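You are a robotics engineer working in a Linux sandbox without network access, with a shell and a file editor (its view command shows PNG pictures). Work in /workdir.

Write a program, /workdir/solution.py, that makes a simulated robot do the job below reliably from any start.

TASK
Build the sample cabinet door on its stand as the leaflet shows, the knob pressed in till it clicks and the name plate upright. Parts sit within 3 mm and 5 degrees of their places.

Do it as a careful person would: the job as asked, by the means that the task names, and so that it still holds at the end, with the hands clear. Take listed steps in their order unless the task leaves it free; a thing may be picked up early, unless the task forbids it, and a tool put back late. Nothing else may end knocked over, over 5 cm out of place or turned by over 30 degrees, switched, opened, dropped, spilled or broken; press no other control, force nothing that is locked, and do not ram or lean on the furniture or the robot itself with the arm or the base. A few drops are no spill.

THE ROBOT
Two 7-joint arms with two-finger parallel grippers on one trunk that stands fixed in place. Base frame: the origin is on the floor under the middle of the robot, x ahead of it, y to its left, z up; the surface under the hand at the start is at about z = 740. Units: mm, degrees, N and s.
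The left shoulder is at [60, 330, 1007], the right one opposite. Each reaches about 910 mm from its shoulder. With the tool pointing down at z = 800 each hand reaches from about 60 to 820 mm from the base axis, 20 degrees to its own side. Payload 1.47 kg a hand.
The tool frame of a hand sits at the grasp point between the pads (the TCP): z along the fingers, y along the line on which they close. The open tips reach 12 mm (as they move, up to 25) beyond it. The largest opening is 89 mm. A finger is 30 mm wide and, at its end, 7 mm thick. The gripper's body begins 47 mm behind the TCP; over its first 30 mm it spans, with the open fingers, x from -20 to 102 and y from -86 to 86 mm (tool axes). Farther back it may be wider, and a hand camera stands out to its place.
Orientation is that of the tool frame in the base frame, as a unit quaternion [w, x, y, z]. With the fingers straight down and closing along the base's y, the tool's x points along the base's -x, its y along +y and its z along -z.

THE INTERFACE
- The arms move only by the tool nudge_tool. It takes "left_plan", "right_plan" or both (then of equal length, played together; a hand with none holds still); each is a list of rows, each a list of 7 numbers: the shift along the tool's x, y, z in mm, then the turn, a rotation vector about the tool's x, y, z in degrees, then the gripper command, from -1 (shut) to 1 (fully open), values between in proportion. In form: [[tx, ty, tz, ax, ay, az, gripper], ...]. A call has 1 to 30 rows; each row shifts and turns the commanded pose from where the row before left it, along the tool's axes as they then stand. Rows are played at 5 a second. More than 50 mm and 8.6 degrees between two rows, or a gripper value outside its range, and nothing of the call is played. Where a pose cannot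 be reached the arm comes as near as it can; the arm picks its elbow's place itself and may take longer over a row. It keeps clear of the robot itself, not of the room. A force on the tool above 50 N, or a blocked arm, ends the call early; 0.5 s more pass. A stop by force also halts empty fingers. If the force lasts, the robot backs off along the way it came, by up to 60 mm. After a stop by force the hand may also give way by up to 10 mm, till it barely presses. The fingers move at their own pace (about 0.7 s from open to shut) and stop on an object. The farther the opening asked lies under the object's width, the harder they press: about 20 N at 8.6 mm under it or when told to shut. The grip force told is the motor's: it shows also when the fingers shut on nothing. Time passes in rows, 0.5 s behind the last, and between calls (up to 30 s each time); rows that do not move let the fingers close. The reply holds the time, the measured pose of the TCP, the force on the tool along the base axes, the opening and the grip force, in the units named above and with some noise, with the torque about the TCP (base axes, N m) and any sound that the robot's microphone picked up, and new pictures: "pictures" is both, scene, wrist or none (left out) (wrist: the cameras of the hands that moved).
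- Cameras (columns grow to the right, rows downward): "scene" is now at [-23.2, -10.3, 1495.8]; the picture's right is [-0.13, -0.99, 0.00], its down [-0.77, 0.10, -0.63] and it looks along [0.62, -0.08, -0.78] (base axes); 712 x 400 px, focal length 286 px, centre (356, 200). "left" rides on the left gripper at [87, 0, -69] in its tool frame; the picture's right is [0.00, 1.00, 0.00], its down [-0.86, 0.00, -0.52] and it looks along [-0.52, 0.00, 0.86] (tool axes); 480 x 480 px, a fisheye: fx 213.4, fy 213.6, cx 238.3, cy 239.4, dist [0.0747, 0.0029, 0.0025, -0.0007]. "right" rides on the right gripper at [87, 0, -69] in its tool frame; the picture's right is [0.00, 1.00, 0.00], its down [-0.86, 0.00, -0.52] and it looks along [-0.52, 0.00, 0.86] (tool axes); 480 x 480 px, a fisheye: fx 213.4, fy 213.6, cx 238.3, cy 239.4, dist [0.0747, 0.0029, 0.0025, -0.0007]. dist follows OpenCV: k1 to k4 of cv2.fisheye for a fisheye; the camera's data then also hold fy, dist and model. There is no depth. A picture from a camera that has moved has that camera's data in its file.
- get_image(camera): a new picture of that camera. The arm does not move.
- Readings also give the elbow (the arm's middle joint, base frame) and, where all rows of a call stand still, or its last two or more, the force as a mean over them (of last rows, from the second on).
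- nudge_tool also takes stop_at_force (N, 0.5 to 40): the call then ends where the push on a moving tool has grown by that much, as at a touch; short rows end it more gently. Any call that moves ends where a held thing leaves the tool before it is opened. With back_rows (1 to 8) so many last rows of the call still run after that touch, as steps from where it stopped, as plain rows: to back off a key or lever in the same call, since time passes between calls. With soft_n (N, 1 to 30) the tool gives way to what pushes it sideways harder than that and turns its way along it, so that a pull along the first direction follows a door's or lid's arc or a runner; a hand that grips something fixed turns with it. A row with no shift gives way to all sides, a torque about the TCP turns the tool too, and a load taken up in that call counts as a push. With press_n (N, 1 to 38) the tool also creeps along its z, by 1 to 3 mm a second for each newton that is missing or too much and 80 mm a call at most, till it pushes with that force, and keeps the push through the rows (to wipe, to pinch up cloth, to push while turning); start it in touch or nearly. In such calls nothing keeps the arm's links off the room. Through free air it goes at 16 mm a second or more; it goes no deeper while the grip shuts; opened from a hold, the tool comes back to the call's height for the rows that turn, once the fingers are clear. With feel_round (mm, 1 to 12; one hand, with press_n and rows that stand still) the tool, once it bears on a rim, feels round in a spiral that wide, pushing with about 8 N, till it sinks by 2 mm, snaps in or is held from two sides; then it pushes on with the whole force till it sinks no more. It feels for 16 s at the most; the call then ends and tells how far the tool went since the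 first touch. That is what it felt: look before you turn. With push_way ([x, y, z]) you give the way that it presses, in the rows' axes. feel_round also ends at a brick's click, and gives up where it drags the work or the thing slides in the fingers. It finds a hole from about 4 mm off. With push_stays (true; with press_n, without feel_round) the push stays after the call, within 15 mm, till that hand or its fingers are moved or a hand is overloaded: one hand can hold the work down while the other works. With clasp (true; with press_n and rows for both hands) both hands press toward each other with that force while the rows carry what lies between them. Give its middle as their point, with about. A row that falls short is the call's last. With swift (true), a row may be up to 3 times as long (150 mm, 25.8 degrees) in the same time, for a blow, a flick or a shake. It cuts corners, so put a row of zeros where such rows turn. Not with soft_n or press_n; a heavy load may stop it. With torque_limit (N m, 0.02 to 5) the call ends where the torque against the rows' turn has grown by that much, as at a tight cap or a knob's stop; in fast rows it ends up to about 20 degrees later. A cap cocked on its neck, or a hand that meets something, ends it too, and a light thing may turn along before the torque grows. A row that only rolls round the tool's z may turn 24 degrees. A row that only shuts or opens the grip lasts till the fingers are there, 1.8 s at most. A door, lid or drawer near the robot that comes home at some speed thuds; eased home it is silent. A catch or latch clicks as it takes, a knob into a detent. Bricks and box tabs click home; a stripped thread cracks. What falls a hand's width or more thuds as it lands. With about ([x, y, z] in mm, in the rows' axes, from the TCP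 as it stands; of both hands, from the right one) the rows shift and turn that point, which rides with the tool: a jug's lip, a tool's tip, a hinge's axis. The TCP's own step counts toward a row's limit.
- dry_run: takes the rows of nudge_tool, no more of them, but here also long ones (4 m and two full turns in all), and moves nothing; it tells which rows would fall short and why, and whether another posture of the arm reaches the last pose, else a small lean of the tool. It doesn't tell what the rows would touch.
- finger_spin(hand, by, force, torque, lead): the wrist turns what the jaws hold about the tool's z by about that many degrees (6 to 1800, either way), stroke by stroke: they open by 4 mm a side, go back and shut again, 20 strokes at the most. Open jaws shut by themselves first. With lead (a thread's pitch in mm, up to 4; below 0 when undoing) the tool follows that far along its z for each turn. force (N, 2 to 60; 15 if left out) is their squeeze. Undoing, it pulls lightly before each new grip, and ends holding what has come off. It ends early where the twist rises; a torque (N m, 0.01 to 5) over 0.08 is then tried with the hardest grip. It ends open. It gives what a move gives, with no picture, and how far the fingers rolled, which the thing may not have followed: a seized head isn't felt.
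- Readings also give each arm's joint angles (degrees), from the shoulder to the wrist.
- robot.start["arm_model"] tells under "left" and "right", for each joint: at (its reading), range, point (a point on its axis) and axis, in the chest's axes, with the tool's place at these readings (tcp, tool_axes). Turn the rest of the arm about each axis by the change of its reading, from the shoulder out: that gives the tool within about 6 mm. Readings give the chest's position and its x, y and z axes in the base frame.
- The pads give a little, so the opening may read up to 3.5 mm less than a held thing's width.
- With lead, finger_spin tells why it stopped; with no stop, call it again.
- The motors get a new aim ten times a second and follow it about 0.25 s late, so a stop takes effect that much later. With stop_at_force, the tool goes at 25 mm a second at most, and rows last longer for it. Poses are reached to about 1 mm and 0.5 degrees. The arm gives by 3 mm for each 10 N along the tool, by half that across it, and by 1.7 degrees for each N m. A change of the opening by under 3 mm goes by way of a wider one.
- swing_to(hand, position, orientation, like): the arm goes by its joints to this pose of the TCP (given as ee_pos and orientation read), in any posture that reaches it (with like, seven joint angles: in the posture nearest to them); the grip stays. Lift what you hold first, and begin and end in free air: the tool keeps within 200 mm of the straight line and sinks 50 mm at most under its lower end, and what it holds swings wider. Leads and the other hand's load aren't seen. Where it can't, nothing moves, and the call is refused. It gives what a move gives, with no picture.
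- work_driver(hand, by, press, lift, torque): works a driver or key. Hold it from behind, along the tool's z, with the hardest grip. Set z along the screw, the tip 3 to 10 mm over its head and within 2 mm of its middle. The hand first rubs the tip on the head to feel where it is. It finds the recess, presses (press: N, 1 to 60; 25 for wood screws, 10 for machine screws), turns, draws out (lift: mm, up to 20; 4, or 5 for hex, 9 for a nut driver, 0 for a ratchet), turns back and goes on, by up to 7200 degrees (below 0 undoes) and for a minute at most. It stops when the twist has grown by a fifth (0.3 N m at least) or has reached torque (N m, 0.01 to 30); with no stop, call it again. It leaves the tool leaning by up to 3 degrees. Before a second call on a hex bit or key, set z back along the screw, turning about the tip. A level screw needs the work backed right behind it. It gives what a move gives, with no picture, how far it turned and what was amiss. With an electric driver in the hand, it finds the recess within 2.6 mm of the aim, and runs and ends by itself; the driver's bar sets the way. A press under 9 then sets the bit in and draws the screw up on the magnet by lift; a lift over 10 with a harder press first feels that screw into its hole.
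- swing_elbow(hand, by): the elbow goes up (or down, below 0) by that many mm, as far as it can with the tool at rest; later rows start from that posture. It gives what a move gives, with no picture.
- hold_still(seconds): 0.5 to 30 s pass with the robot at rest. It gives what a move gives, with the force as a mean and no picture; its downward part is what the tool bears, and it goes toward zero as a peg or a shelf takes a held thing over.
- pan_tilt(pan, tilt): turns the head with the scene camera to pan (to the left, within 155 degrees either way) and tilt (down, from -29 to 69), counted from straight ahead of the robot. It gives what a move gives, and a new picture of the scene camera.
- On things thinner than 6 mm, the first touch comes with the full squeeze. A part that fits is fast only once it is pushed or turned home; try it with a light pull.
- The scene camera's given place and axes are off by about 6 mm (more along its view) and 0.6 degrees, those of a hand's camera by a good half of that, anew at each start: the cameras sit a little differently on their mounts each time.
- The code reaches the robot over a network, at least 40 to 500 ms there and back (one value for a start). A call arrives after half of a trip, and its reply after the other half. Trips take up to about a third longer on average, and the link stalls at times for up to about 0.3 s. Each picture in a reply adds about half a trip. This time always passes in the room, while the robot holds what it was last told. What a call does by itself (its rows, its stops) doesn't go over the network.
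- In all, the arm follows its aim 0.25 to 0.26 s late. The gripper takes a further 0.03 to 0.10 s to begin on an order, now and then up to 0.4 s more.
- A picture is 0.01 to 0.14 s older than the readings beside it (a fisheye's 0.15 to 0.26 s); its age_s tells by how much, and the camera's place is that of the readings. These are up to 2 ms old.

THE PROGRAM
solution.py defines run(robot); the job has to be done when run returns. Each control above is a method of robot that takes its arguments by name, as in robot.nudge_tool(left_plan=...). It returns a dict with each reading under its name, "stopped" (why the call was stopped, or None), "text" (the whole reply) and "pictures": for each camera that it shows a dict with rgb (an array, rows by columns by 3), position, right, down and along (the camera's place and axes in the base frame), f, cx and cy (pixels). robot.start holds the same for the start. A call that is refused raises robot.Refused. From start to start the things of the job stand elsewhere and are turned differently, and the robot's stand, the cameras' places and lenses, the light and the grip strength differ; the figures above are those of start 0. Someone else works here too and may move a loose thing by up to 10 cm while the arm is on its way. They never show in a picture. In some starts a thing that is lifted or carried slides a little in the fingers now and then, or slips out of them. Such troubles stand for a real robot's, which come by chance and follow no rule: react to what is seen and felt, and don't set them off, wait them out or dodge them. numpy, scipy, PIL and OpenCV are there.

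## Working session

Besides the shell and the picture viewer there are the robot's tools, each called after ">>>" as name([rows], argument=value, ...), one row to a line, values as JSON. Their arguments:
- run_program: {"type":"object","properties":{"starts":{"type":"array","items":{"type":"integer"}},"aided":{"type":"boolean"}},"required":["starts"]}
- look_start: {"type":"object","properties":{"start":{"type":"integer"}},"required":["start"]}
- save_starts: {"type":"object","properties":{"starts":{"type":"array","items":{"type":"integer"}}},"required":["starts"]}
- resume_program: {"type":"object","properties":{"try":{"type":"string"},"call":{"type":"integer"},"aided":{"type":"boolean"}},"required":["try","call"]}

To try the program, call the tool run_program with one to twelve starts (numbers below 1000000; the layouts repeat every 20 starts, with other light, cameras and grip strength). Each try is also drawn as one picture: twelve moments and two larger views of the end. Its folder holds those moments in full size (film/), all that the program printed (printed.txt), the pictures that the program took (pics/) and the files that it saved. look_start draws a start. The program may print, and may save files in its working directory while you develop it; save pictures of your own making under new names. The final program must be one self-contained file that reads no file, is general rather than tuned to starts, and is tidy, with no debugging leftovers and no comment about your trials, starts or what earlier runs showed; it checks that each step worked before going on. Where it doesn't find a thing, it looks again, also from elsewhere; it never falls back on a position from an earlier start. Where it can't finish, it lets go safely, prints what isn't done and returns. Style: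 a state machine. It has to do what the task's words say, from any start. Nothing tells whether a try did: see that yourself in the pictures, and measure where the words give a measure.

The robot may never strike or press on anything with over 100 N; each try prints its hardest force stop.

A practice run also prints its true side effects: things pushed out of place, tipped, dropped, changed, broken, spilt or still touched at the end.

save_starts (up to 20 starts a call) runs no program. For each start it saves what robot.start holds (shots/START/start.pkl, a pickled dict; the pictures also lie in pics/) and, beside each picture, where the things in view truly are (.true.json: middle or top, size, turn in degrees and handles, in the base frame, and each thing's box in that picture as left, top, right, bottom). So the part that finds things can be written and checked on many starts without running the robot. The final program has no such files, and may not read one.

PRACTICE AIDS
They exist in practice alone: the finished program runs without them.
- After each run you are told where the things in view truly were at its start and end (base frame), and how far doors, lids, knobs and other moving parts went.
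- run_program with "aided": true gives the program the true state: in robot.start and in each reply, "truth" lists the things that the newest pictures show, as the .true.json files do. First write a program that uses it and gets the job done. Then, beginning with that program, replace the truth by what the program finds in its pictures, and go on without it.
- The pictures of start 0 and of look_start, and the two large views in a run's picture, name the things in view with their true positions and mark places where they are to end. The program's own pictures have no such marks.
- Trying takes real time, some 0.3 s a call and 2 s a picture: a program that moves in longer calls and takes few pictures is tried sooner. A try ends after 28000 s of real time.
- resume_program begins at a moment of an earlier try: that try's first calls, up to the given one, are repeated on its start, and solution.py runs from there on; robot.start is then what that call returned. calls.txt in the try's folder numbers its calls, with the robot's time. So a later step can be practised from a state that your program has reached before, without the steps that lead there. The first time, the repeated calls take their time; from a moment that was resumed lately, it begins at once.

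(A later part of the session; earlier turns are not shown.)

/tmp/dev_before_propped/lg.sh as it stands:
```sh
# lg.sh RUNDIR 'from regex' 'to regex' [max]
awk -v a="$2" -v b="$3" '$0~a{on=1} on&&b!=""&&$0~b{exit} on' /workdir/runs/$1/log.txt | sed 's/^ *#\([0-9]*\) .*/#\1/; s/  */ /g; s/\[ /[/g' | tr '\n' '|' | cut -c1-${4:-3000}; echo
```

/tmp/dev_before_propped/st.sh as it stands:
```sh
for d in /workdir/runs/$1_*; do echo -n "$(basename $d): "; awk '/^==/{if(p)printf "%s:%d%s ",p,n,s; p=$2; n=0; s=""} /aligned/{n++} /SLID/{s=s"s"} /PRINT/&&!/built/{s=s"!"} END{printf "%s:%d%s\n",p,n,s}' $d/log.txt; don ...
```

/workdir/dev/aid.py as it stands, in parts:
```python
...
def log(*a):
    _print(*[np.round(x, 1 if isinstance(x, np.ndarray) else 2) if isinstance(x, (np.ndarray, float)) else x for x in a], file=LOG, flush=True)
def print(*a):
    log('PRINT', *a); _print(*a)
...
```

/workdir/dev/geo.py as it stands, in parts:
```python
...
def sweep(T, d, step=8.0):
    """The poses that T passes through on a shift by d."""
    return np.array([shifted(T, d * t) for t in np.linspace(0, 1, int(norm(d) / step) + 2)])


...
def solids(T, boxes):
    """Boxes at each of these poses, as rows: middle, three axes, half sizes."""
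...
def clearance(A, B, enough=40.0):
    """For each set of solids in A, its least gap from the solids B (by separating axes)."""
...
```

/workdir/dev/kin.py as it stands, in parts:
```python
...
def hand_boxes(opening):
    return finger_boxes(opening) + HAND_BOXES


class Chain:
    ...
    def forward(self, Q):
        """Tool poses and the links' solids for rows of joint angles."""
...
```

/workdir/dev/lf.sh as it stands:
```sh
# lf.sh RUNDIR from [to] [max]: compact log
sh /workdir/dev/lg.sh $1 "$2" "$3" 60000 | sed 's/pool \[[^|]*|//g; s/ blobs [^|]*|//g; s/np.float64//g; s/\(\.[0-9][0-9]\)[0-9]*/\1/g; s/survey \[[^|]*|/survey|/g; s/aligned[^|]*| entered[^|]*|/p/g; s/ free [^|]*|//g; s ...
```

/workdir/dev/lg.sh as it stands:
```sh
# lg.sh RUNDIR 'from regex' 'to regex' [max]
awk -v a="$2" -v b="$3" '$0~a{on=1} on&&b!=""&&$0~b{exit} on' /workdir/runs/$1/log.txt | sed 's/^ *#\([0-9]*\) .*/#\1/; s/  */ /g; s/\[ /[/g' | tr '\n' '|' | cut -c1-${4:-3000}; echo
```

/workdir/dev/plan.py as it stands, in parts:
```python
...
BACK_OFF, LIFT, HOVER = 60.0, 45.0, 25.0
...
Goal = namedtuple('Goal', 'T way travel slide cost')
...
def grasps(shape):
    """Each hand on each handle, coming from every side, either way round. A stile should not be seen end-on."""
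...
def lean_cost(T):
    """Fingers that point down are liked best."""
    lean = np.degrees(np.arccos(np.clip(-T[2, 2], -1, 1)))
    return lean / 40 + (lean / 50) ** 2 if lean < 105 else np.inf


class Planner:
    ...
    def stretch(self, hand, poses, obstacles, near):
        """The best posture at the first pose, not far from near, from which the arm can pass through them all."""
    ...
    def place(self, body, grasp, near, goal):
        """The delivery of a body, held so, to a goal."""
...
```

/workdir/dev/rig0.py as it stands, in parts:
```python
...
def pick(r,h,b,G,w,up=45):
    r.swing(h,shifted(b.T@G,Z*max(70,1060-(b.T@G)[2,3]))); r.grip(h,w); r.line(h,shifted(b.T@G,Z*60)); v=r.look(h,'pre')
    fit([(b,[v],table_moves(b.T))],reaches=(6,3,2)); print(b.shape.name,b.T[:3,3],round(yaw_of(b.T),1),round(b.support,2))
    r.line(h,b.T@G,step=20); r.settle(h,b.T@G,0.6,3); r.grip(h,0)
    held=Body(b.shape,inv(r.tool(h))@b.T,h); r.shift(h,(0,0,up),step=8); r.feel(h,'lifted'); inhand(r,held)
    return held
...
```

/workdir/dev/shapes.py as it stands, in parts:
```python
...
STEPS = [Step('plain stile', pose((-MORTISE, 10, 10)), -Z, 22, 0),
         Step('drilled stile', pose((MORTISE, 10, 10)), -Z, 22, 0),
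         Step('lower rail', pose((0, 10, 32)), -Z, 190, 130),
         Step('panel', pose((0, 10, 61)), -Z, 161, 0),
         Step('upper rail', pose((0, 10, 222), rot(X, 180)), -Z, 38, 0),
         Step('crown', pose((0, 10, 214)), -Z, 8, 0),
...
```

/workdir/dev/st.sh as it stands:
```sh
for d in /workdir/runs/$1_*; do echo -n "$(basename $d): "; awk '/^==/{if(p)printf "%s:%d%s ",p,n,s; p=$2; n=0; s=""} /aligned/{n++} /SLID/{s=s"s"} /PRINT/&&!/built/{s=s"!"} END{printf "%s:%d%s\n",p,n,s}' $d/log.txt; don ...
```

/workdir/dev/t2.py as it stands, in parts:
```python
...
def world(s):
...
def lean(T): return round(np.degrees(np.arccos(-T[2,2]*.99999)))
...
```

```bash
cd /workdir/dev; sh st.sh 039; sh lf.sh 039_start78 '== crown' '' 5000
```

```text
039_start72: plain:1s drilled:2 lower:1 panel:1 upper:0! upper:1 crown:1s knob:0 knob:20! knob:1 name:1ss
039_start73: plain:1 drilled:3s!s lower:1 panel:1 upper:1 crown:1 knob:5 name:1s
039_start74: plain:1 drilled:1 lower:1 panel:1 upper:1 crown:1ss knob:1 name:1s
039_start75: plain:1 drilled:1 lower:1 panel:0! panel:1 upper:0! upper:1ss! crown:1s knob:1 name:1s
039_start76: knob:0 plain:10 drilled:3 lower:1 panel:1s upper:1 crown:1s knob:3 name:1s
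039_start77: plain:1 drilled:9 lower:1 panel:1 upper:1 crown:1 knob:1 name:1
039_start78: plain:2s drilled:1 lower:1 panel:1s upper:1 crown:1 knob:0! knob:0! knob:0! knob:0! knob:0! knob:0! knob:0! knob:0! knob:0!!
039_start79: plain:1s drilled:1s lower:1 panel:1 upper:1 crown:1s knob:0! knob:0! knob:1 name:1
039_start81: plain:1 drilled:3 lower:1 panel:1s upper:1 crown:4 knob:2 name:1
039_start92: knob:0 plain:1s drilled:1s lower:0! lower:1s panel:1 upper:1s crown:1s knob:19 name:1
039_start95: plain:1 drilled:4 lower:1 panel:1 upper:1 crown:2 knob:2 name:1
039_start98: plain:1 drilled:2 lower:1ss panel:1 upper:1s crown:1s knob:1 name:1s
== crown right 45 4.56 lean [0.3 0.3] 0.0 8 fence 2 t 626.5|#60| seen 0.92 0.2 0.92 120.91|#61| seen 0.28 0.03 0.85 95.74| grip 44.7 25.6| grip 44.7 25.9|#62-#63| held [0.2 1. 0.2] [0. 0.1 -0.1] 0.89 79.86 79.86 |#64-#65| held [0. 1.4 -0.4] [0.1 -0.3 -0.2] 0.86 104.23 104.23 |#66| door [0.1 1.2] 0.27 0.7 415.84|#67-#68| held [0.1 1.2 -0.3] [-0.1 -0.1 -0.2] 0.78 93.0 93.0 | door [-0. 0.] 0.0 0.71 415.84| p pressed [-0.4 2.5 -1.3] [-1.1, -0.8, 12.5]|#69| sits 2.56 0.21 0.93 121.01|== knob right 26 14.54 lean [60. 30.] 0.0 10 fence 2 t 706.9|#70| seen 0.42 0.9 0.87 42.25|#71| unseen 0.22 53.75|PRINT knob: the part is not where it was|#72-#73|== knob right 26 23.12 lean [0.3 0.3] 0.0 0 fence 2 t 747.6|#74| seen 0.79 0.94 0.56 44.41|#75| seen 1.53 0.15 0.45 62.29| grip 13.6 0.4|PRINT knob: the fingers did not shut on the part|#76-#77|== knob right 26 28.06 lean [0.3 0.3] 0.0 0 fence 2 t 809.9|#78| seen 1.52 0.19 0.51 45.58|#79| seen 0.86 0.29 0.42 61.51| grip 13.6 0.1|PRINT knob: the fingers did not shut on the part|#80-#81|== knob right 26 33.36 lean [0.3 0.3] 0.0 0 fence 2 t 863.2|#82| seen 1.24 0.53 0.51 42.86|#83| seen 1.2 0.51 0.42 60.16|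 grip 13.7 0.0|PRINT knob: the fingers did not shut on the part|#84-#85|== knob right 26 38.03 lean [0.3 0.3] 0.0 0 fence 2 t 924.3|#86| seen 1.57 0.5 0.55 44.21|#87| seen 1.17 0.03 0.45 61.61| grip 14.1 0.1|PRINT knob: the fingers did not shut on the part|#88-#89|== knob right 26 42.81 lean [0.3 0.3] 0.0 0 fence 2 t 984.3|#90| seen 2.39 0.72 0.57 45.91|#91| seen 0.62 1.46 0.37 60.84| grip 14.0 0.1|PRINT knob: the fingers did not shut on the part|#92-#93|== knob right 26 47.82 lean [0.3 0.3] 0.0 0 fence 2 t 1032.8|#94| seen 0.97 0.22 0.59 42.75|#95| seen 1.08 0.61 0.44 59.67| grip 14.2 0.1|PRINT knob: the fingers did not shut on the part|#96-#97|== knob right 26 52.96 lean [0.3 0.3] 0.0 0 fence 2 t 1082.0|#98| seen 1.67 1.1 0.57 44.31|#99| seen 1.3 0.09 0.45 62.04| grip 14.0 0.3|PRINT knob: the fingers did not shut on the part|#100-#101|== knob right 26 57.89 lean [0.3 0.3] 0.0 0 fence 2 t 1131.3|#102| seen 0.87 0.21 0.49 45.06|#103| seen 0.31 0.21 0.46 61.05| grip 14.1 0.0|PRINT knob: the fingers did not shut on the part|PRINT Not done: knob, name plate|
```

View /workdir/runs/039_start78/film.png

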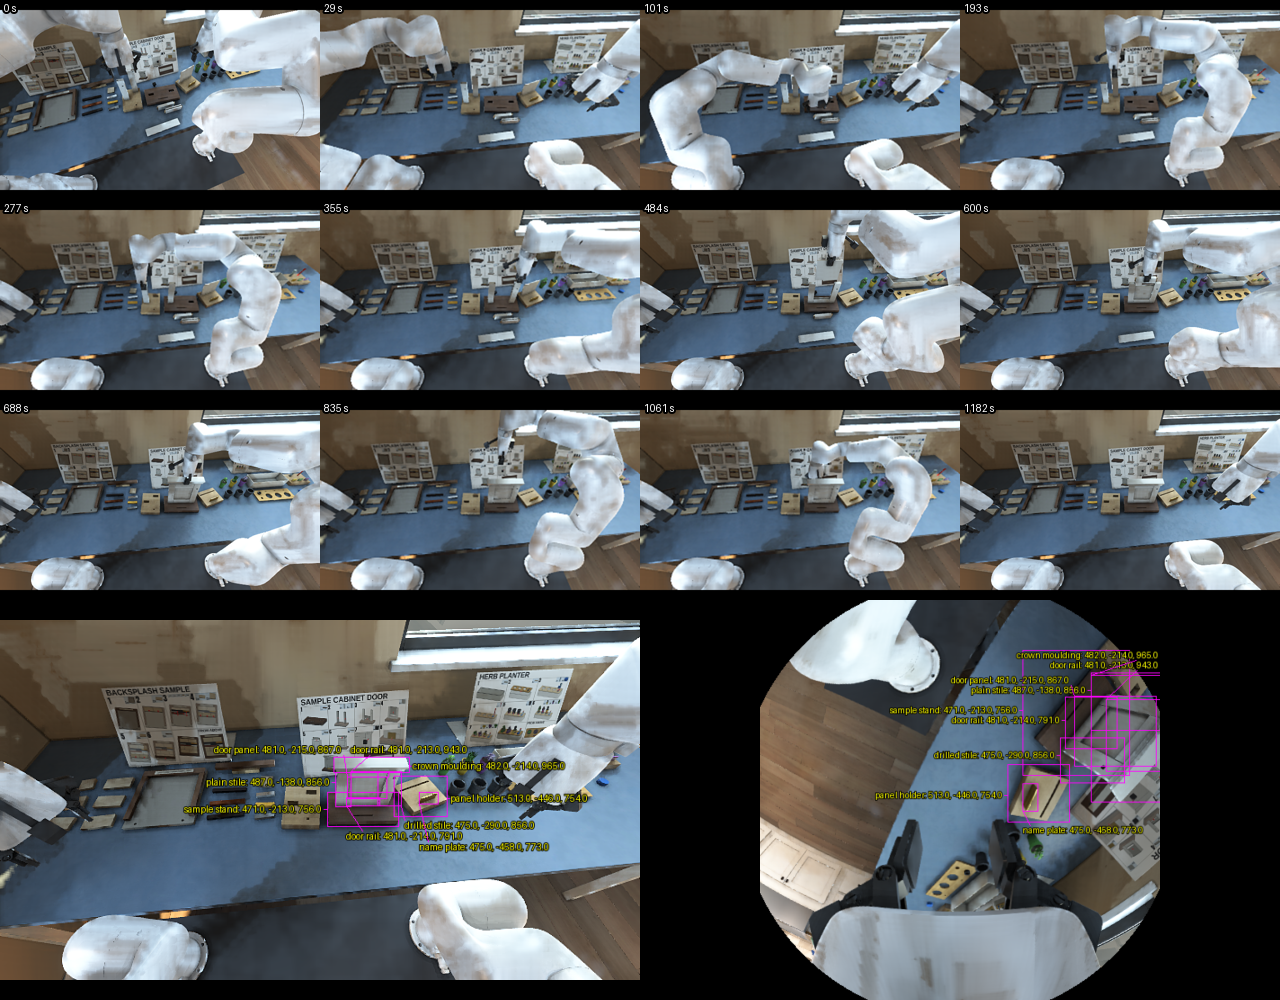

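```bash
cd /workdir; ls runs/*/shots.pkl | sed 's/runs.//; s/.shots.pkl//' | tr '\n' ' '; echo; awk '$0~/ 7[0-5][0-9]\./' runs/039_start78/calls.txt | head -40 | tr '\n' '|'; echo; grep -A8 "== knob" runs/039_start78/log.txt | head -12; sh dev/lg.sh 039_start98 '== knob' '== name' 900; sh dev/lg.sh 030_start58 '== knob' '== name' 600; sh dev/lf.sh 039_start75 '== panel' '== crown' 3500
```

```text
004_start12 005_start2 006_start2 007_start2 008_start2 009_start2 010_start2 011_start2 012_start11 013_start11 014_start14 016_start11 017_start2 018_start2 021_start5 025_start32 029_start39 031_start11 032_start5 033_start11 035_start11 035_start2 035_start3 036_start11 036_start2 036_start3 036_start5 
351 701.5 s nudge_tool|352 702.4 s nudge_tool|353 703.8 s nudge_tool|354 705.8 s nudge_tool|355 706.9 s hold_still|356 707.0 s get_image|357 720.1 s nudge_tool|358 722.1 s swing_to|359 723.8 s swing_to|360 725.1 s swing_to|361 726.2 s hold_still|362 726.3 s get_image|363 727.6 s nudge_tool|364 730.6 s nudge_tool|365 731.7 s hold_still|366 732.8 s hold_still|367 732.9 s get_image|368 734.5 s nudge_tool|369 737.5 s nudge_tool|370 738.7 s nudge_tool|371 740.7 s swing_to|372 741.8 s swing_to|373 743.0 s hold_still|374 743.1 s get_image|375 744.9 s swing_to|376 746.5 s swing_to|377 747.6 s hold_still|378 747.7 s get_image|
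== knob right 26 14.54 lean [60. 30.] 0.0 10 fence 2 t 706.9
     #70 right 726.2
  seen 0.42 0.9 0.87 42.25
     #71 right 732.8
  unseen 0.22 53.75
PRINT knob: the part is not where it was
     #72 right 743.0
     #73 right 747.6
== knob right 26 23.12 lean [0.3 0.3] 0.0 0 fence 2 t 747.6
     #74 right 784.4
  seen 0.79 0.94 0.56 44.41
     #75 right 791.2
== knob right 26 14.57 lean [60. 30.] 0.0 10 fence 2 t 705.7|#70| seen 0.45 0.01 0.8 42.43|#71| seen 0.49 0.21 0.73 55.61| free [-0.32, -0.11, 0.08]| grip 26.3 28.0| grip 26.3 27.8|#72| held [-0.6 0. -0.6] 0.69 [19, 21, 20]|#73| held [1.4 -0. 1.4] 0.66 [21, 6, 16]| door [0.7 0.1] 0.65 0.65 503.5|#74| held [0.3 -0.1 0.3] 0.74 [23, 10, 17]| door [0.2 -0.4] -0.17 0.66 516.93| aligned [0.3 -13.8 -1.1] [-0.3, -0.3, -0.5]| pushed [0.1 1.8 -0.2] [-1.3, -0.2, -0.9]| pushed [0.4 3.4 -0.4] [-2.6, -1.3, -1.0]| ! nudge_tool 781.9 {'heard': 'snap'}| pushed [1. 5.2 1.2] [-4.6, 0.5, 0.6]|#75| sits 1.81 0.55 0.88 37.98|

== knob right 26 13.83 lean [60. 30.] 0.0 10 fence 2 t 871.8|#81| seen 0.58 0.77 0.76 47.39|#82| seen 1.04 0.29 0.74 71.67| free [-0.1, -0.14, -0.06]| grip 26.0 28.3|#83| held [0.6 0. 0.6] 0.6 [26, 22, 26]|#84| held [0.4 0. 0.4] 0.58 [25, 24, 25]| door [1.1 -0.5] 0.63 0.67 452.62|#85| held [0.1 0. 0.1] 0.61 [27, 26, 27]| door [-0.1 -0.4] -0.03 0.66 461.08| aligned [-0.6 -14. -0.1] [0.2, 0.2, -0.9]| ! nudge_tool 962.4 {'heard': 'snap'}| pushed [-0.6 4.1 0.8] [-1.1, -0.1, 0.0]|#86| sits 2.71 0.17 0.88 44.31|

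== panel right 6 3.1 lean [15. 15.] 0.0 161 fence 2 t 467.0|#42| seen 1.0 0.22 0.91 256.89|#43| seen 0.5 0.07 0.87 221.32| grip 6.2 20.1| grip 6.2 20.8| ! nudge_tool 496.4 {'stopped': 'stopped in row 10 (right hand): the held thing left the tool; the commanded pose is now the measured one'}|PRINT panel: the right hand lost its load|#44-#45| sits 1.34 0.44 0.79 218.31|== panel right 6 3.1 lean [15. 15.] 0.0 161 fence 2 t 508.1|#46| seen 0.46 0.17 0.94 258.92|#47| seen 0.41 0.23 0.86 221.6| grip 6.1 20.4| grip 6.1 20.6|#48-#49| held [0.3 0.3 -0.5] [-0.2 0. 0. ] 0.88 70.45 70.45 |#50-#51| held [-0.1 -0.6 -0. ] [-0.1 -0.3 -0.1] 0.71 57.97 57.97 | door [0.7 0. ] 0.2 0.7 159.49|#52-#53| held [0.1 -1. -0.1] [0. -0.2 -0.3] 0.77 61.45 61.45 | door [-0.8 -0.1] 0.11 0.7 161.77| p on [1.2 -0.2 71.5] [0.8, 0.0, -0.7]| on [0.6 -0.6 0.1] [-0.2, 0.0, 0.6]| pressed [0.1 -1.2 -0. ] [-1.7, -0.5, 9.8]|#54| sits 0.46 0.18 0.71 60.0|== upper rail right 19 5.77 lean [15. 15.] 0.0 38 fence 2 t 606.0|#55| seen 0.59 0.08 0.92 82.95| touch [-2.8, 0.2, 0.2] [-1.3 -13.3 53.6]|PRINT upper rail: the fingers met something|#56-#57|== upper rail right 19 7.19 lean [0.3 0.3] 0.0 38 fence 2 t 639.4|#58| seen 1.1 0.1 0.88 95.0|#59| seen 0.4 0.06 0.83 100.99| grip 18.8 21.3| grip 18.8 21.1|#60-#61| held [-0.3 -1.1 0.1] [-0.3 -0.2 -0.6] 0.84 60.46 71.18 SLID| held [-0. -0.2 -0. ] [-0.1 -0. 0.2] 0.84 71.35 71.35 |#62-#63| held [1.1 0.3 4.9] [0.3 -0.4 0.5] 0.83 45.12 77.53 SLID| held [0. -0. -0.] [0.2 0. 0.1] 0.84 77.3 77.3 | door [-7.4 3.3] 1.74 0.73 236.36|PRINT upper rail: the stand has been moved|#64-#65| held [-0.4 -0. -0.2] [0.1 0.1 0.1] 0.81 73.89 73.89 | door [0.4 0.1] 0.02 0.79 217.67|#66-#67| held [-0.1 0.1 -0.3] [0.1 0.1 -0. ] 0.85 78.58 78.58 | door [-0.2 -0.2] -0.06 0.75 222.87| p on [0.1 -0.5 0.4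] [-0.6, 0.3, 1.5]| pressed [0. -2.9 -0.4] [-1.4, -0.7, 11.6]|#68| sits 0.62 0.56 0.91 82.59|
```

View /workdir/runs/039_start75/film.png

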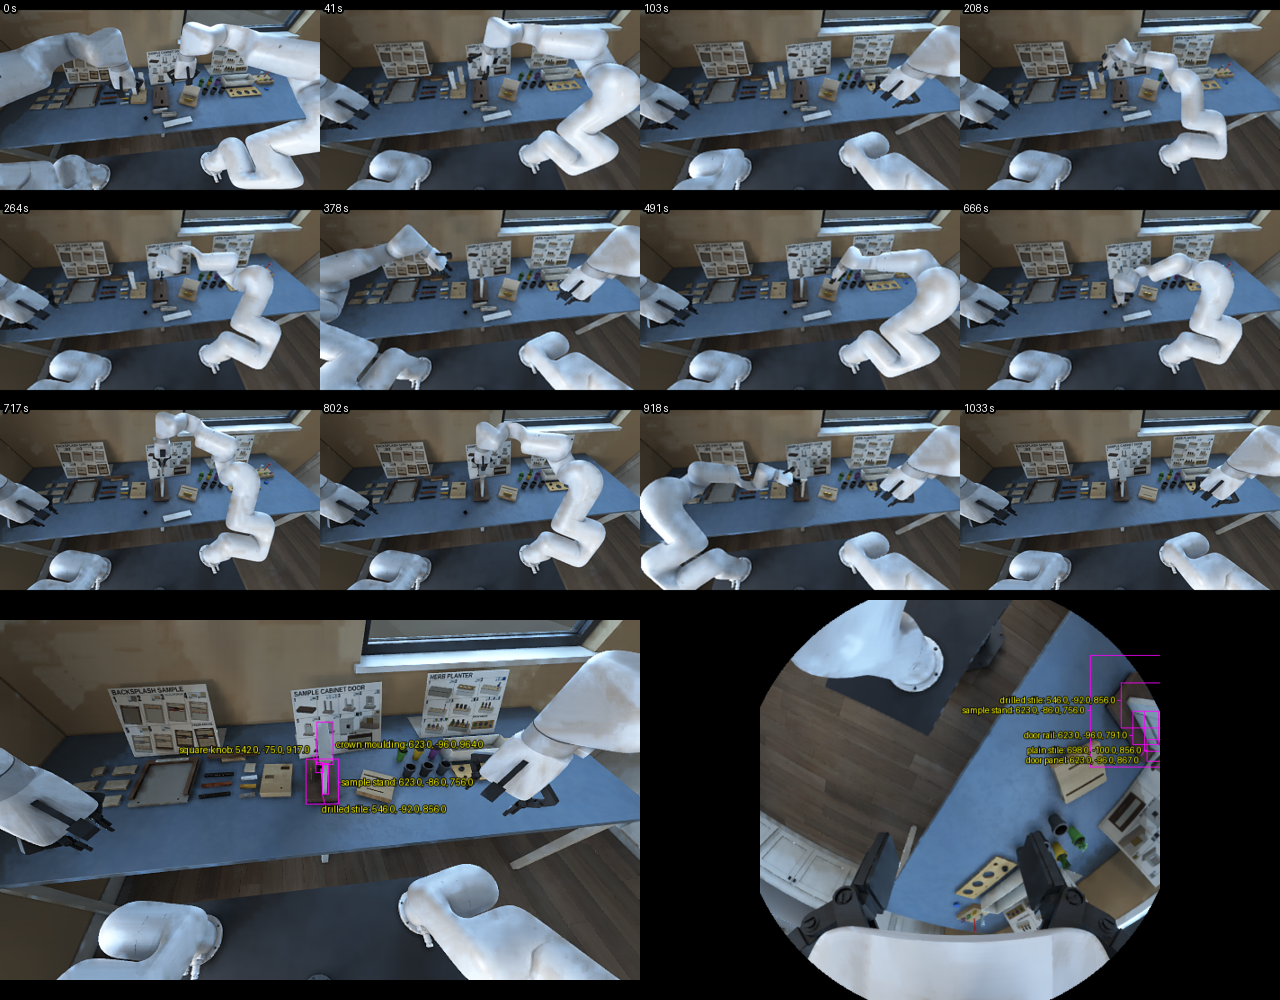

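```bash
cd /workdir; grep -h "== upper\|== lower" runs/039_start95/log.txt runs/039_start75/log.txt runs/030_start55/log.txt runs/024_start35/log.txt; awk '$2>600 && $2<640' runs/039_start75/calls.txt | tr '\n' '|'; cd dev; cat > t36.py <<'E'
from t2 import *
B,P=world(15); S=B['stand'].T
for st in STEPS[:4]: B[st.part].T=S@st.seat
st=STEPS[4]; b=B[st.part]; print(b.T.round(1))
goals=[Goal(S@st.seat@u,S[:3,:3]@st.way,st.travel,st.slide,0) for u in b.shape.turns]
L=[]
for g in grasps(b.shape):
    T=b.T@g.G
    if g.hand=='right' and lean(T)<=15 and g.cost<2:
        p=P.pick(b,g)
        if p:
            d=[x for x in (P.place(b,g,p.stretch.q,goal) for goal in goals) if x]
            if d: L.append((g.cost+lean_cost(T)+p.cost+min(x.cost for x in d),g,p,T))
for c,g,p,T in sorted(L,key=lambda t:t[0])[:4]:
    w=sweep(T,-BACK_OFF*T[:3,2]); o=B['drilled stile'].solids({})
    print(round(c,2),lean(T),'x',T[:3,0].round(2),'z',T[:3,2].round(2),p.opening,p.stretch.q.round())
    print('   boxes',[round(clearance(solids(w,x),o).min()) for x in hand_boxes(p.opening)],'links',[round(clearance(l[None,None],o)[0]) for l in P.chains['right'].forward(p.stretch.q)[1][0]])
E
python3 t36.py
```

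```text
== lower rail right 19 9.59 lean [15. 15.] 95.56 190 fence 2 t 379.5
== upper rail right 19 5.96 lean [15. 15.] 0.0 38 fence 2 t 573.2
== lower rail right 19 9.77 lean [15. 15.] 95.56 190 fence 2 t 361.4
== upper rail right 19 5.77 lean [15. 15.] 0.0 38 fence 2 t 606.0
== upper rail right 19 7.19 lean [0.3 0.3] 0.0 38 fence 2 t 639.4
== lower rail right 19 9.7 lean [15. 15.] 95.56 190 fence 2 t 1540.4
== upper rail right 19 6.48 lean [15. 15.] 0.0 38 fence 2 t 1739.9
== lower rail right 19 9.77 lean [15. 15.] 91.57 190 fence 2 t 452.1
== upper rail right 19 6.98 lean [0.3 0.3] 0.0 38 fence 2 t 683.2
289 600.6 s nudge_tool|290 604.8 s nudge_tool|291 606.0 s hold_still|292 606.1 s get_image|293 614.0 s nudge_tool|294 617.1 s swing_to|295 618.5 s swing_to|296 620.0 s swing_to|297 621.3 s hold_still|298 621.5 s get_image|299 623.3 s nudge_tool|300 624.5 s nudge_tool|301 625.5 s nudge_tool|302 626.6 s nudge_tool|303 629.0 s nudge_tool|304 631.0 s swing_to|305 632.4 s swing_to|306 634.0 s swing_to|307 635.2 s hold_still|308 635.4 s get_image|309 638.2 s swing_to|310 639.4 s hold_still|311 639.6 s get_image|[[  0.1  -1.   -0.  459. ]
 [ -1.   -0.1  -0.  -61. ]
 [  0.    0.   -1.  778. ]
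 [  0.    0.    0.    1. ]]
6.42 15 x [-0.07  0.96 -0.26] z [ 0.02 -0.26 -0.97] 35 [ 162.  -47. -108.  109.  -55.   79.  -18.]
   boxes [37, 33, 30, 21, 10, 40, 40, 40, 40, 40, 14, 6, 40, 40, 36, 24] links [40, 40, 40, 40, 40, 40]
6.46 0 x [-0.07  1.    0.  ] z [-0.  0. -1.] 35 [ 150.  -38. -107.  119.  -45.   57.  -27.]
   boxes [40, 36, 33, 23, 18, 40, 40, 40, 40, 40, 16, 5, 40, 40, 36, 18] links [40, 40, 40, 40, 40, 40]
7.28 0 x [ 0.07 -1.   -0.  ] z [-0.  0. -1.] 35 [ 153.  -34. -111.  120.  -40.   54.  150.]
   boxes [40, 40, 40, 40, 40, 40, 36, 33, 23, 18, 9, 5, 36, 40, 40, 18] links [40, 40, 40, 40, 40, 40]
7.4 15 x [-0.07  0.96 -0.26] z [ 0.02 -0.26 -0.97] 35 [ 165.  -52. -105.  105.  -59.   84.  -15.]
   boxes [40, 36, 33, 26, 30, 40, 40, 40, 40, 40, 34, 26, 40, 40, 40, 40] links [40, 40, 40, 40, 40, 40]
```

```bash
cd /workdir/dev; for r in 039_start72 039_start92; do sh lg.sh $r '== knob' '== name' 30000 | sed 's/== plain.*== crown[^=]*//; s/\] \[[^|]*|/]|/g; s/aligned/a/g; s/pushed/p/g' | cut -c1-3300; done; sh lf.sh 039_start79 '== knob' '== name' 1800
```

```text
== knob left 26 48.95 lean [0.3 68. ] 10.71 0 fence 2 t 954.2|#90| seen 0.61 0.37 0.65 47.47|#91| seen 0.55 0.14 0.75 71.04| free [-0.1, -0.16, 0.15]| grip 26.1 25.4| grip 26.1 25.7|#92| held [0.3 -0. 0.3] 0.62 [29, 16, 28]|#93| held [0.7 0.2 0.8] 0.67 [31, 27, 31]|#94|#95|== knob right 26 11.46 lean [2. 15.] 0.0 10 fence 2 t 1047.8|#96| seen 0.83 0.1 0.78 48.32|#97| seen 1.4 0.23 0.64 63.26| free [0.34, 0.03, 0.17]| grip 25.9 26.0| grip 25.9 26.0|#98| held [4.5 0. 5.1] 0.6 [2, 3, 20]|#99| held [0.9 -0. 0.9] 0.59 [20, 1, 20]| door [-0.7 0.3] 0.0 0.62 458.02|#100| held [0.2 -0. 0.2] 0.69 [23, 9, 23]| door [0. -0.1] 0.07 0.63 506.35| a [-0.4 -13.3 0.4]| p [-0.4 -9.2 0.4]| p [-0.3 -8.8 0.4]| a [0.6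 -12.6 0.4]| p [0.5 -9.1 0.7]| p [0.3 -8.5 1.6]|#101| held [-0. -0. -0.] 0.68 [23, 23, 23]| a [-0.2 -13.4 0.4]| p [-0.4 -8.9 1.3]| p [-0.5 -8.6 1.3]| a [0.5 -13. -1.3]| p [-1. -9.1 -1.2]| p [-1. -8.4 -1.5]| a [-0.4 -12.6 1.8]| p [-1.1 -9. 2.2]| p [-1.2 -8.5 1.7]| a [0.6 -13.4 0.1]| p [0.5 -9.3 -0.4]| p [0.9 -8.5 0. ]| a [-1.2 -12.7 -1.1]| p [-1.4 -9.3 -1.1]| p [-2.4 -8.4 -0.9]| a [-0.1 -13. 2. ]| p [0.9 -8.8 2.3]| p [1. -8.3 2.7]|#102| held [0. 0.1 0. ] 0.64 [21, 21, 21]| a [0.3 -12.7 -3.1]| p [0.6 -9.2 -2.3]| p [0.2 -8.6 -2.1]| a [-2. -13.1 0.8]| p [-1.8 -9. 0.8]| p [-2.6 -8.7 1.1]| a [2.6 -12.7 1.1]| p [1.7 -9.4 -0.2]| p [1.2 -8.5 1. ]| a [-0.4 -12.8 -3.8]| p [-0.7 -9.2 -2.8]| p [-1.2 -8.2 -3.2]| a [0.4 -12.5 3.3]| p [-0.2 -8.7 3.9]| p [-0.3 -8.1 4.3]| a [1.2 -12.7 -2.3]| p [0.7 -9. -0.7]| p [0.5 -8.5 -1.3]|#103| held [0.1 -0. 0.1] 0.66 [21, 8, 22]| a [-1.8 -13.5 0. ]| p [-2.4 -8.9 0.9]| p [-2.3 -8.2 1.3]| a [1.2 -13. 3. ]| p [1. -8.4 3. ]| p [1.4 -7.7 2.8]| a [0. -12.5 -3.8]| p [-0.1 -8.5 -3.8]| p [0.1 -7.6 -3.7]| a [-1.1 -13.7 3.3]| p [-1.2 -8.1 2.6]| p [-1. -7.2 3.7]| a [2.4 -12.9 -0.7]| p [1.2 -8. 0.2]| p [1.9 -7.8 -1. ]| a [-1.7 -12.9 -2.2]| p [-2.5 -7.6 -2.5]| p [-2.2 -7.5 -3.2]|PRINT knob: the part does not go in|#104| held [2.1 0. 2.1] 0.64 [23, 6, 23]|#105|#106|== knob right 26 10.43 lean [2. 15.] 0.0 10 fence 2 t 1378.1|#107| seen 1.23 0.97 0.82 46.92|#108| seen 0.97 0.51 0.57 63.07| free [0.04, 0.26, 0.09]| grip 26.2 25.6| grip 26.2 26.0|#109| held [0.1 0. 0.1] 0.77 [28, 9, 12]|#110| held [1. 0. 1.1] 0.67 [23, 7, 23]| door [0.3 0.6] -0.32 0.6 456.7|#111| held [-0.2 -0. -0.2] 0.64 [22, 22, 21]| door [-0.1 0.2] -0.13 0.54 484.35| a [-0.3 -12.5 0.1]| p [0.1 3.8 0.7]| ! nudge_tool 1462.4 {'heard': 'snap'}| p [0. 7.8 0.7]|#112| sits 2.39 0.69 0.89 40.05|

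== knob left 26 34.87 lean [0.3 68. ] 14.29 0 fence 2 t 160.9|#15| seen 0.27 0.41 0.69 47.28|#16| seen 0.63 0.15 0.74 70.64| free [-0.42, 0.2, -0.14]| grip 26.0 27.4| grip 26.0 28.0|#17| held [0.3 -0. 0.3] 0.7 [31, 9, 31]|#18| held [0.3 0.1 0.4] 0.69 [31, 14, 31]|== knob right 26 14.06 lean [2. 15.] 0.0 10 fence 2 t 899.5|#88| seen 0.57 0.41 0.73 48.98|#89| seen 0.69 1.4 0.63 63.65| free [-0.19, 0.01, -0.15]| grip 26.1 27.8| grip 26.1 27.6|#90| held [-0.3 0. -0.3] 0.6 [23, 22, 12]| REFUSED [69.3 -13.8 -56.2 134.5 106.5 -11.3 -27. ]|#91| held [1.2 -0. 1.3] 0.52 [18, 8, 18]| door [-0.8 0.6] 0.15 0.74 469.35|#92| held [-0.3 0. -0.3] 0.66 [23, 24, 21]| door [0.1 0. ] 0.11 0.76 491.97| a [0.1 -12.5 -0.5]| p [0.8 -5.4 1.3]| p [0.6 -4.9 1.1]| a [-0. -12.8 0. ]| p [0.3 -5.3 1.3]| p [0.3 -5.1 1.2]|#93| held [0.3 0. 0.3] 0.62 [22, 21, 21]| a [0.2 -13.1 1.3]| p [-0.1 -6. 0.8]| p [-0.3 -4.8 1.2]| a [0.7 -12.7 -0.7]| p [0.1 -5.3 -0.6]| p [0.2 -5. -0.2]| a [-0.8 -13.2 0.2]| p [-0.9 -5.7 -0.9]| p [-1.1 -5.2 -0.5]| a [0.3 -12.9 0.9]| p [0.5 -5.3 1.1]| p [0.5 -4.8 1. ]| a [-0.3 -12.7 -1.3]| p [-0.7 -5.8 -1.4]| p [-0.5 -5.1 -1.1]| a [-0.2 -13.1 1.9]| p [-1.3 -5.3 2.5]| p [-1.3 -4.9 2.7]|#94| held [0.9 -0. 1. ] 0.64 [23, 10, 22]| a [1. -13. -0.6]| p [1.1 -6. -0.8]| p [1. -5.4 -0.6]| a [-0.9 -13. -1.3]| p [-1. -6.1 -1.1]| p [-1.4 -5.5 -1.3]| a [0. -13.7 2.6]| p [0.6 -5.6 2.7]| p [0.2 -5.3 2.8]| a [0.8 -12.6 -1.9]| p [0.1 -6.2 -1.2]| p [0.2 -5.4 -1.4]| a [-1.2 -12.7 0.9]| p [-1.1 -5.8 2. ]| p [-1. -5.3 2.1]| a [1.1 -13.3 0.6]| p [1. -5.7 1.3]| p [0.9 -5.1 1.6]|#95| held [0.1 0.1 0.1] 0.65 [23, 23, 17]| a [-0.5 -13.8 -2.6]| p [-0.9 -6. -2.5]| p [-0.7 -5.4 -2.2]| a [-0.1 -13.8 3.5]| p [-0.9 -5.9 3. ]| p [-0.7 -5.2 3.9]| a [1.3 -13. -2.9]| p [2.5 -6.1 -1.7]| p [1.8 -5.2 -1.1]| a [-1.7 -13.7 -0.1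]| p [-2.1 -5.7 0.4]| p [-2.5 -5.1 0.8]| a [1.1 -13.4 4. ]| ! nudge_tool 1167.2 {'heard': 'snap'}| p [0.7 5.2 3.7]|#96| sits 1.61 0.17 0.87 40.04|

== knob left 26 12.65 lean [2. 90.] 0.0 10 fence 2 t 704.0|#70| seen 0.71 0.13 0.6 65.54| touch [-0.4, -0.9, 0.7] [0. -0.6 6.1]|PRINT knob: the fingers met something|#71-#72|== knob left 26 17.59 lean [17. 90.] 0.0 10 fence 2 t 742.0|#73| seen 0.19 0.13 0.79 51.53|#74| seen 0.69 0.58 0.78 63.7| grip 26.0 28.3| grip 26.0 28.0|#75| held [0.1 -0.1 0.1] 0.71 [34, 34, 18]| !swing|PRINT knob: the left hand lost its load|#76-#81|  leaning ((0.80), (41.29)) ((0.70), (31.65))|survey|#82-#83|== knob right 26 14.23 lean [2. 15.] 0.0 10 fence 2 t 883.7|#84| seen 0.87 0.18 0.75 50.05|#85| seen 0.61 0.79 0.68 65.47| grip 26.3 27.4| grip 26.3 27.0|#86| held [0.2 0. 0.2] 0.67 [25, 25, 11]|#87| held [-0.3 -0. -0.3] 0.62 [23, 23, 18]| door [-0.3 0.6] 0.19 0.75 467.66|#88| held [0.2 0. 0.2] 0.66 [25, 23, 24]| door [-0.2 0.1] -0.07 0.76 478.91| aligned [-0.1 -13.3 -0.1] [0.9, -0.5, -0.3]| pushed [-0.1 -1.9 -0.8] [-0.3, -0.2, -2.2]| ! nudge_tool 963.9 {'heard': 'snap'}| pushed [-0.8 8.1 -0.6] [2.1, 0.0, -0.7]|#89| sits 2.33 0.21 0.89 42.34|
```

```bash
cd /workdir/dev; cat > t37.py <<'E'
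import glob,re,numpy as np
v=lambda l:np.array(l.split('[')[1].split(']')[0].split(),float)
for d in sorted(glob.glob('/workdir/runs/028_*')+glob.glob('/workdir/runs/03[0789]_*')+glob.glob('/workdir/runs/04*_*')):
    on=False
    for l in open(d+'/log.txt'):
        if l.startswith('=='): on='knob' in l and ' 10 fence' in l; head=l; s=np.zeros(3); n=0; first=None; snap=False; s0=None
        elif not on: continue
        elif 'held' in l and '!' not in l: s+=v(l)
        elif 'aligned' in l: n+=1; a=v(l); s0=s.copy() if s0 is None else s0
        elif 'snap' in l: snap=True
        elif 'pushed' in l:
            first=v(l)[1] if first is None else first
            if snap:
                if n>2 or np.abs(s).max()>1.2: print(d[-11:],v(head).round(),'n',n,'slid',s0[[0,2]].round(1),s[[0,2]].round(1),'depth',first,'in at',a[[0,2]],v(l)[[0,2]])
                on=False
        elif 'not go in' in l: print(d[-11:],v(head).round(),'FAIL slid',s[[0,2]].round(1),'depth',first); on=False
E
python3 t37.py
```

```text
028_start22 [30. 60.] n 1 slid [ 0.3 -3.1] [ 0.3 -3.1] depth 4.6 in at [-0.  -0.1] [-0.3  0.5]
028_start31 [ 2. 15.] FAIL slid [5.2 2.3] depth -5.5
028_start31 [ 2. 15.] n 1 slid [-1.5 -2.3] [-1.5 -2.3] depth 6.5 in at [0.3 0.7] [ 0.1 -0.2]
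028_start37 [45. 45.] n 1 slid [0.4 1.6] [0.4 1.6] depth -2.4 in at [ 0.3 -0.1] [0.5 1.2]
028_start39 [ 2. 15.] n 18 slid [6.3 4. ] [6.3 4. ] depth -3.7 in at [3.3 2.9] [3.  2.3]
028_start43 [30. 60.] n 1 slid [-0.4  3. ] [-0.4  3. ] depth 6.7 in at [ 0.5 -0.2] [0.2 0.5]
030_start55 [30. 60.] n 3 slid [0.6 0.6] [1.1 1. ] depth -3.8 in at [0.4 0.3] [-0.5  0. ]
037_start41 [60. 30.] n 2 slid [-1.4 -1.5] [-1.4 -1.5] depth -4.7 in at [ 1.  -0.4] [0.7 0.2]
037_start42 [30. 60.] n 3 slid [-0.3 -0.4] [-0.3 -0.4] depth -5.8 in at [1.  0.8] [0.7 1.2]
038_start60 [45. 45.] n 11 slid [-1.1 -1.1] [-1.1 -1.1] depth -7.3 in at [0.7 1.9] [0.6 2. ]
038_start61 [60. 30.] n 4 slid [-0.8 -0.8] [-0.6 -0.6] depth -3.8 in at [ 0.8 -1.1] [0.5 0. ]
038_start63 [30. 60.] n 3 slid [-0.9 -0.8] [-0.9 -0.8] depth -3.7 in at [0.4 1.5] [0.3 1.3]
038_start64 [45. 45.] n 8 slid [-0.2 -0.2] [0.1 0.1] depth -4.2 in at [-0.2  2.9] [-1.2  1.7]
038_start65 [ 2. 15.] n 1 slid [1.8 1.9] [1.8 1.9] depth -2.6 in at [0.4 0.1] [0.9 0.7]
038_start66 [30. 60.] n 1 slid [1.4 1.4] [1.4 1.4] depth -0.6 in at [-0.8 -0.5] [-0.7 -0.1]
038_start70 [30. 60.] n 2 slid [-1.3 -1.1] [-1.3 -1.1] depth -4.1 in at [ 0.5 -0.3] [ 0.2 -0.1]
039_start72 [ 2. 15.] FAIL slid [5.7 6.3] depth -9.2
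039_start73 [45. 45.] n 5 slid [0.4 0.4] [0.3 0.3] depth -6.4 in at [-0.9 -0.1] [0.3 1.5]
039_start76 [30. 60.] n 3 slid [-0.8 -0.7] [-1.  -0.9] depth -5.4 in at [0.5 0.6] [-0.1  0.7]
039_start92 [ 2. 15.] n 19 slid [0.6 0.7] [1.9 2.1] depth -5.4 in at [1.1 4. ] [0.7 3.7]
```

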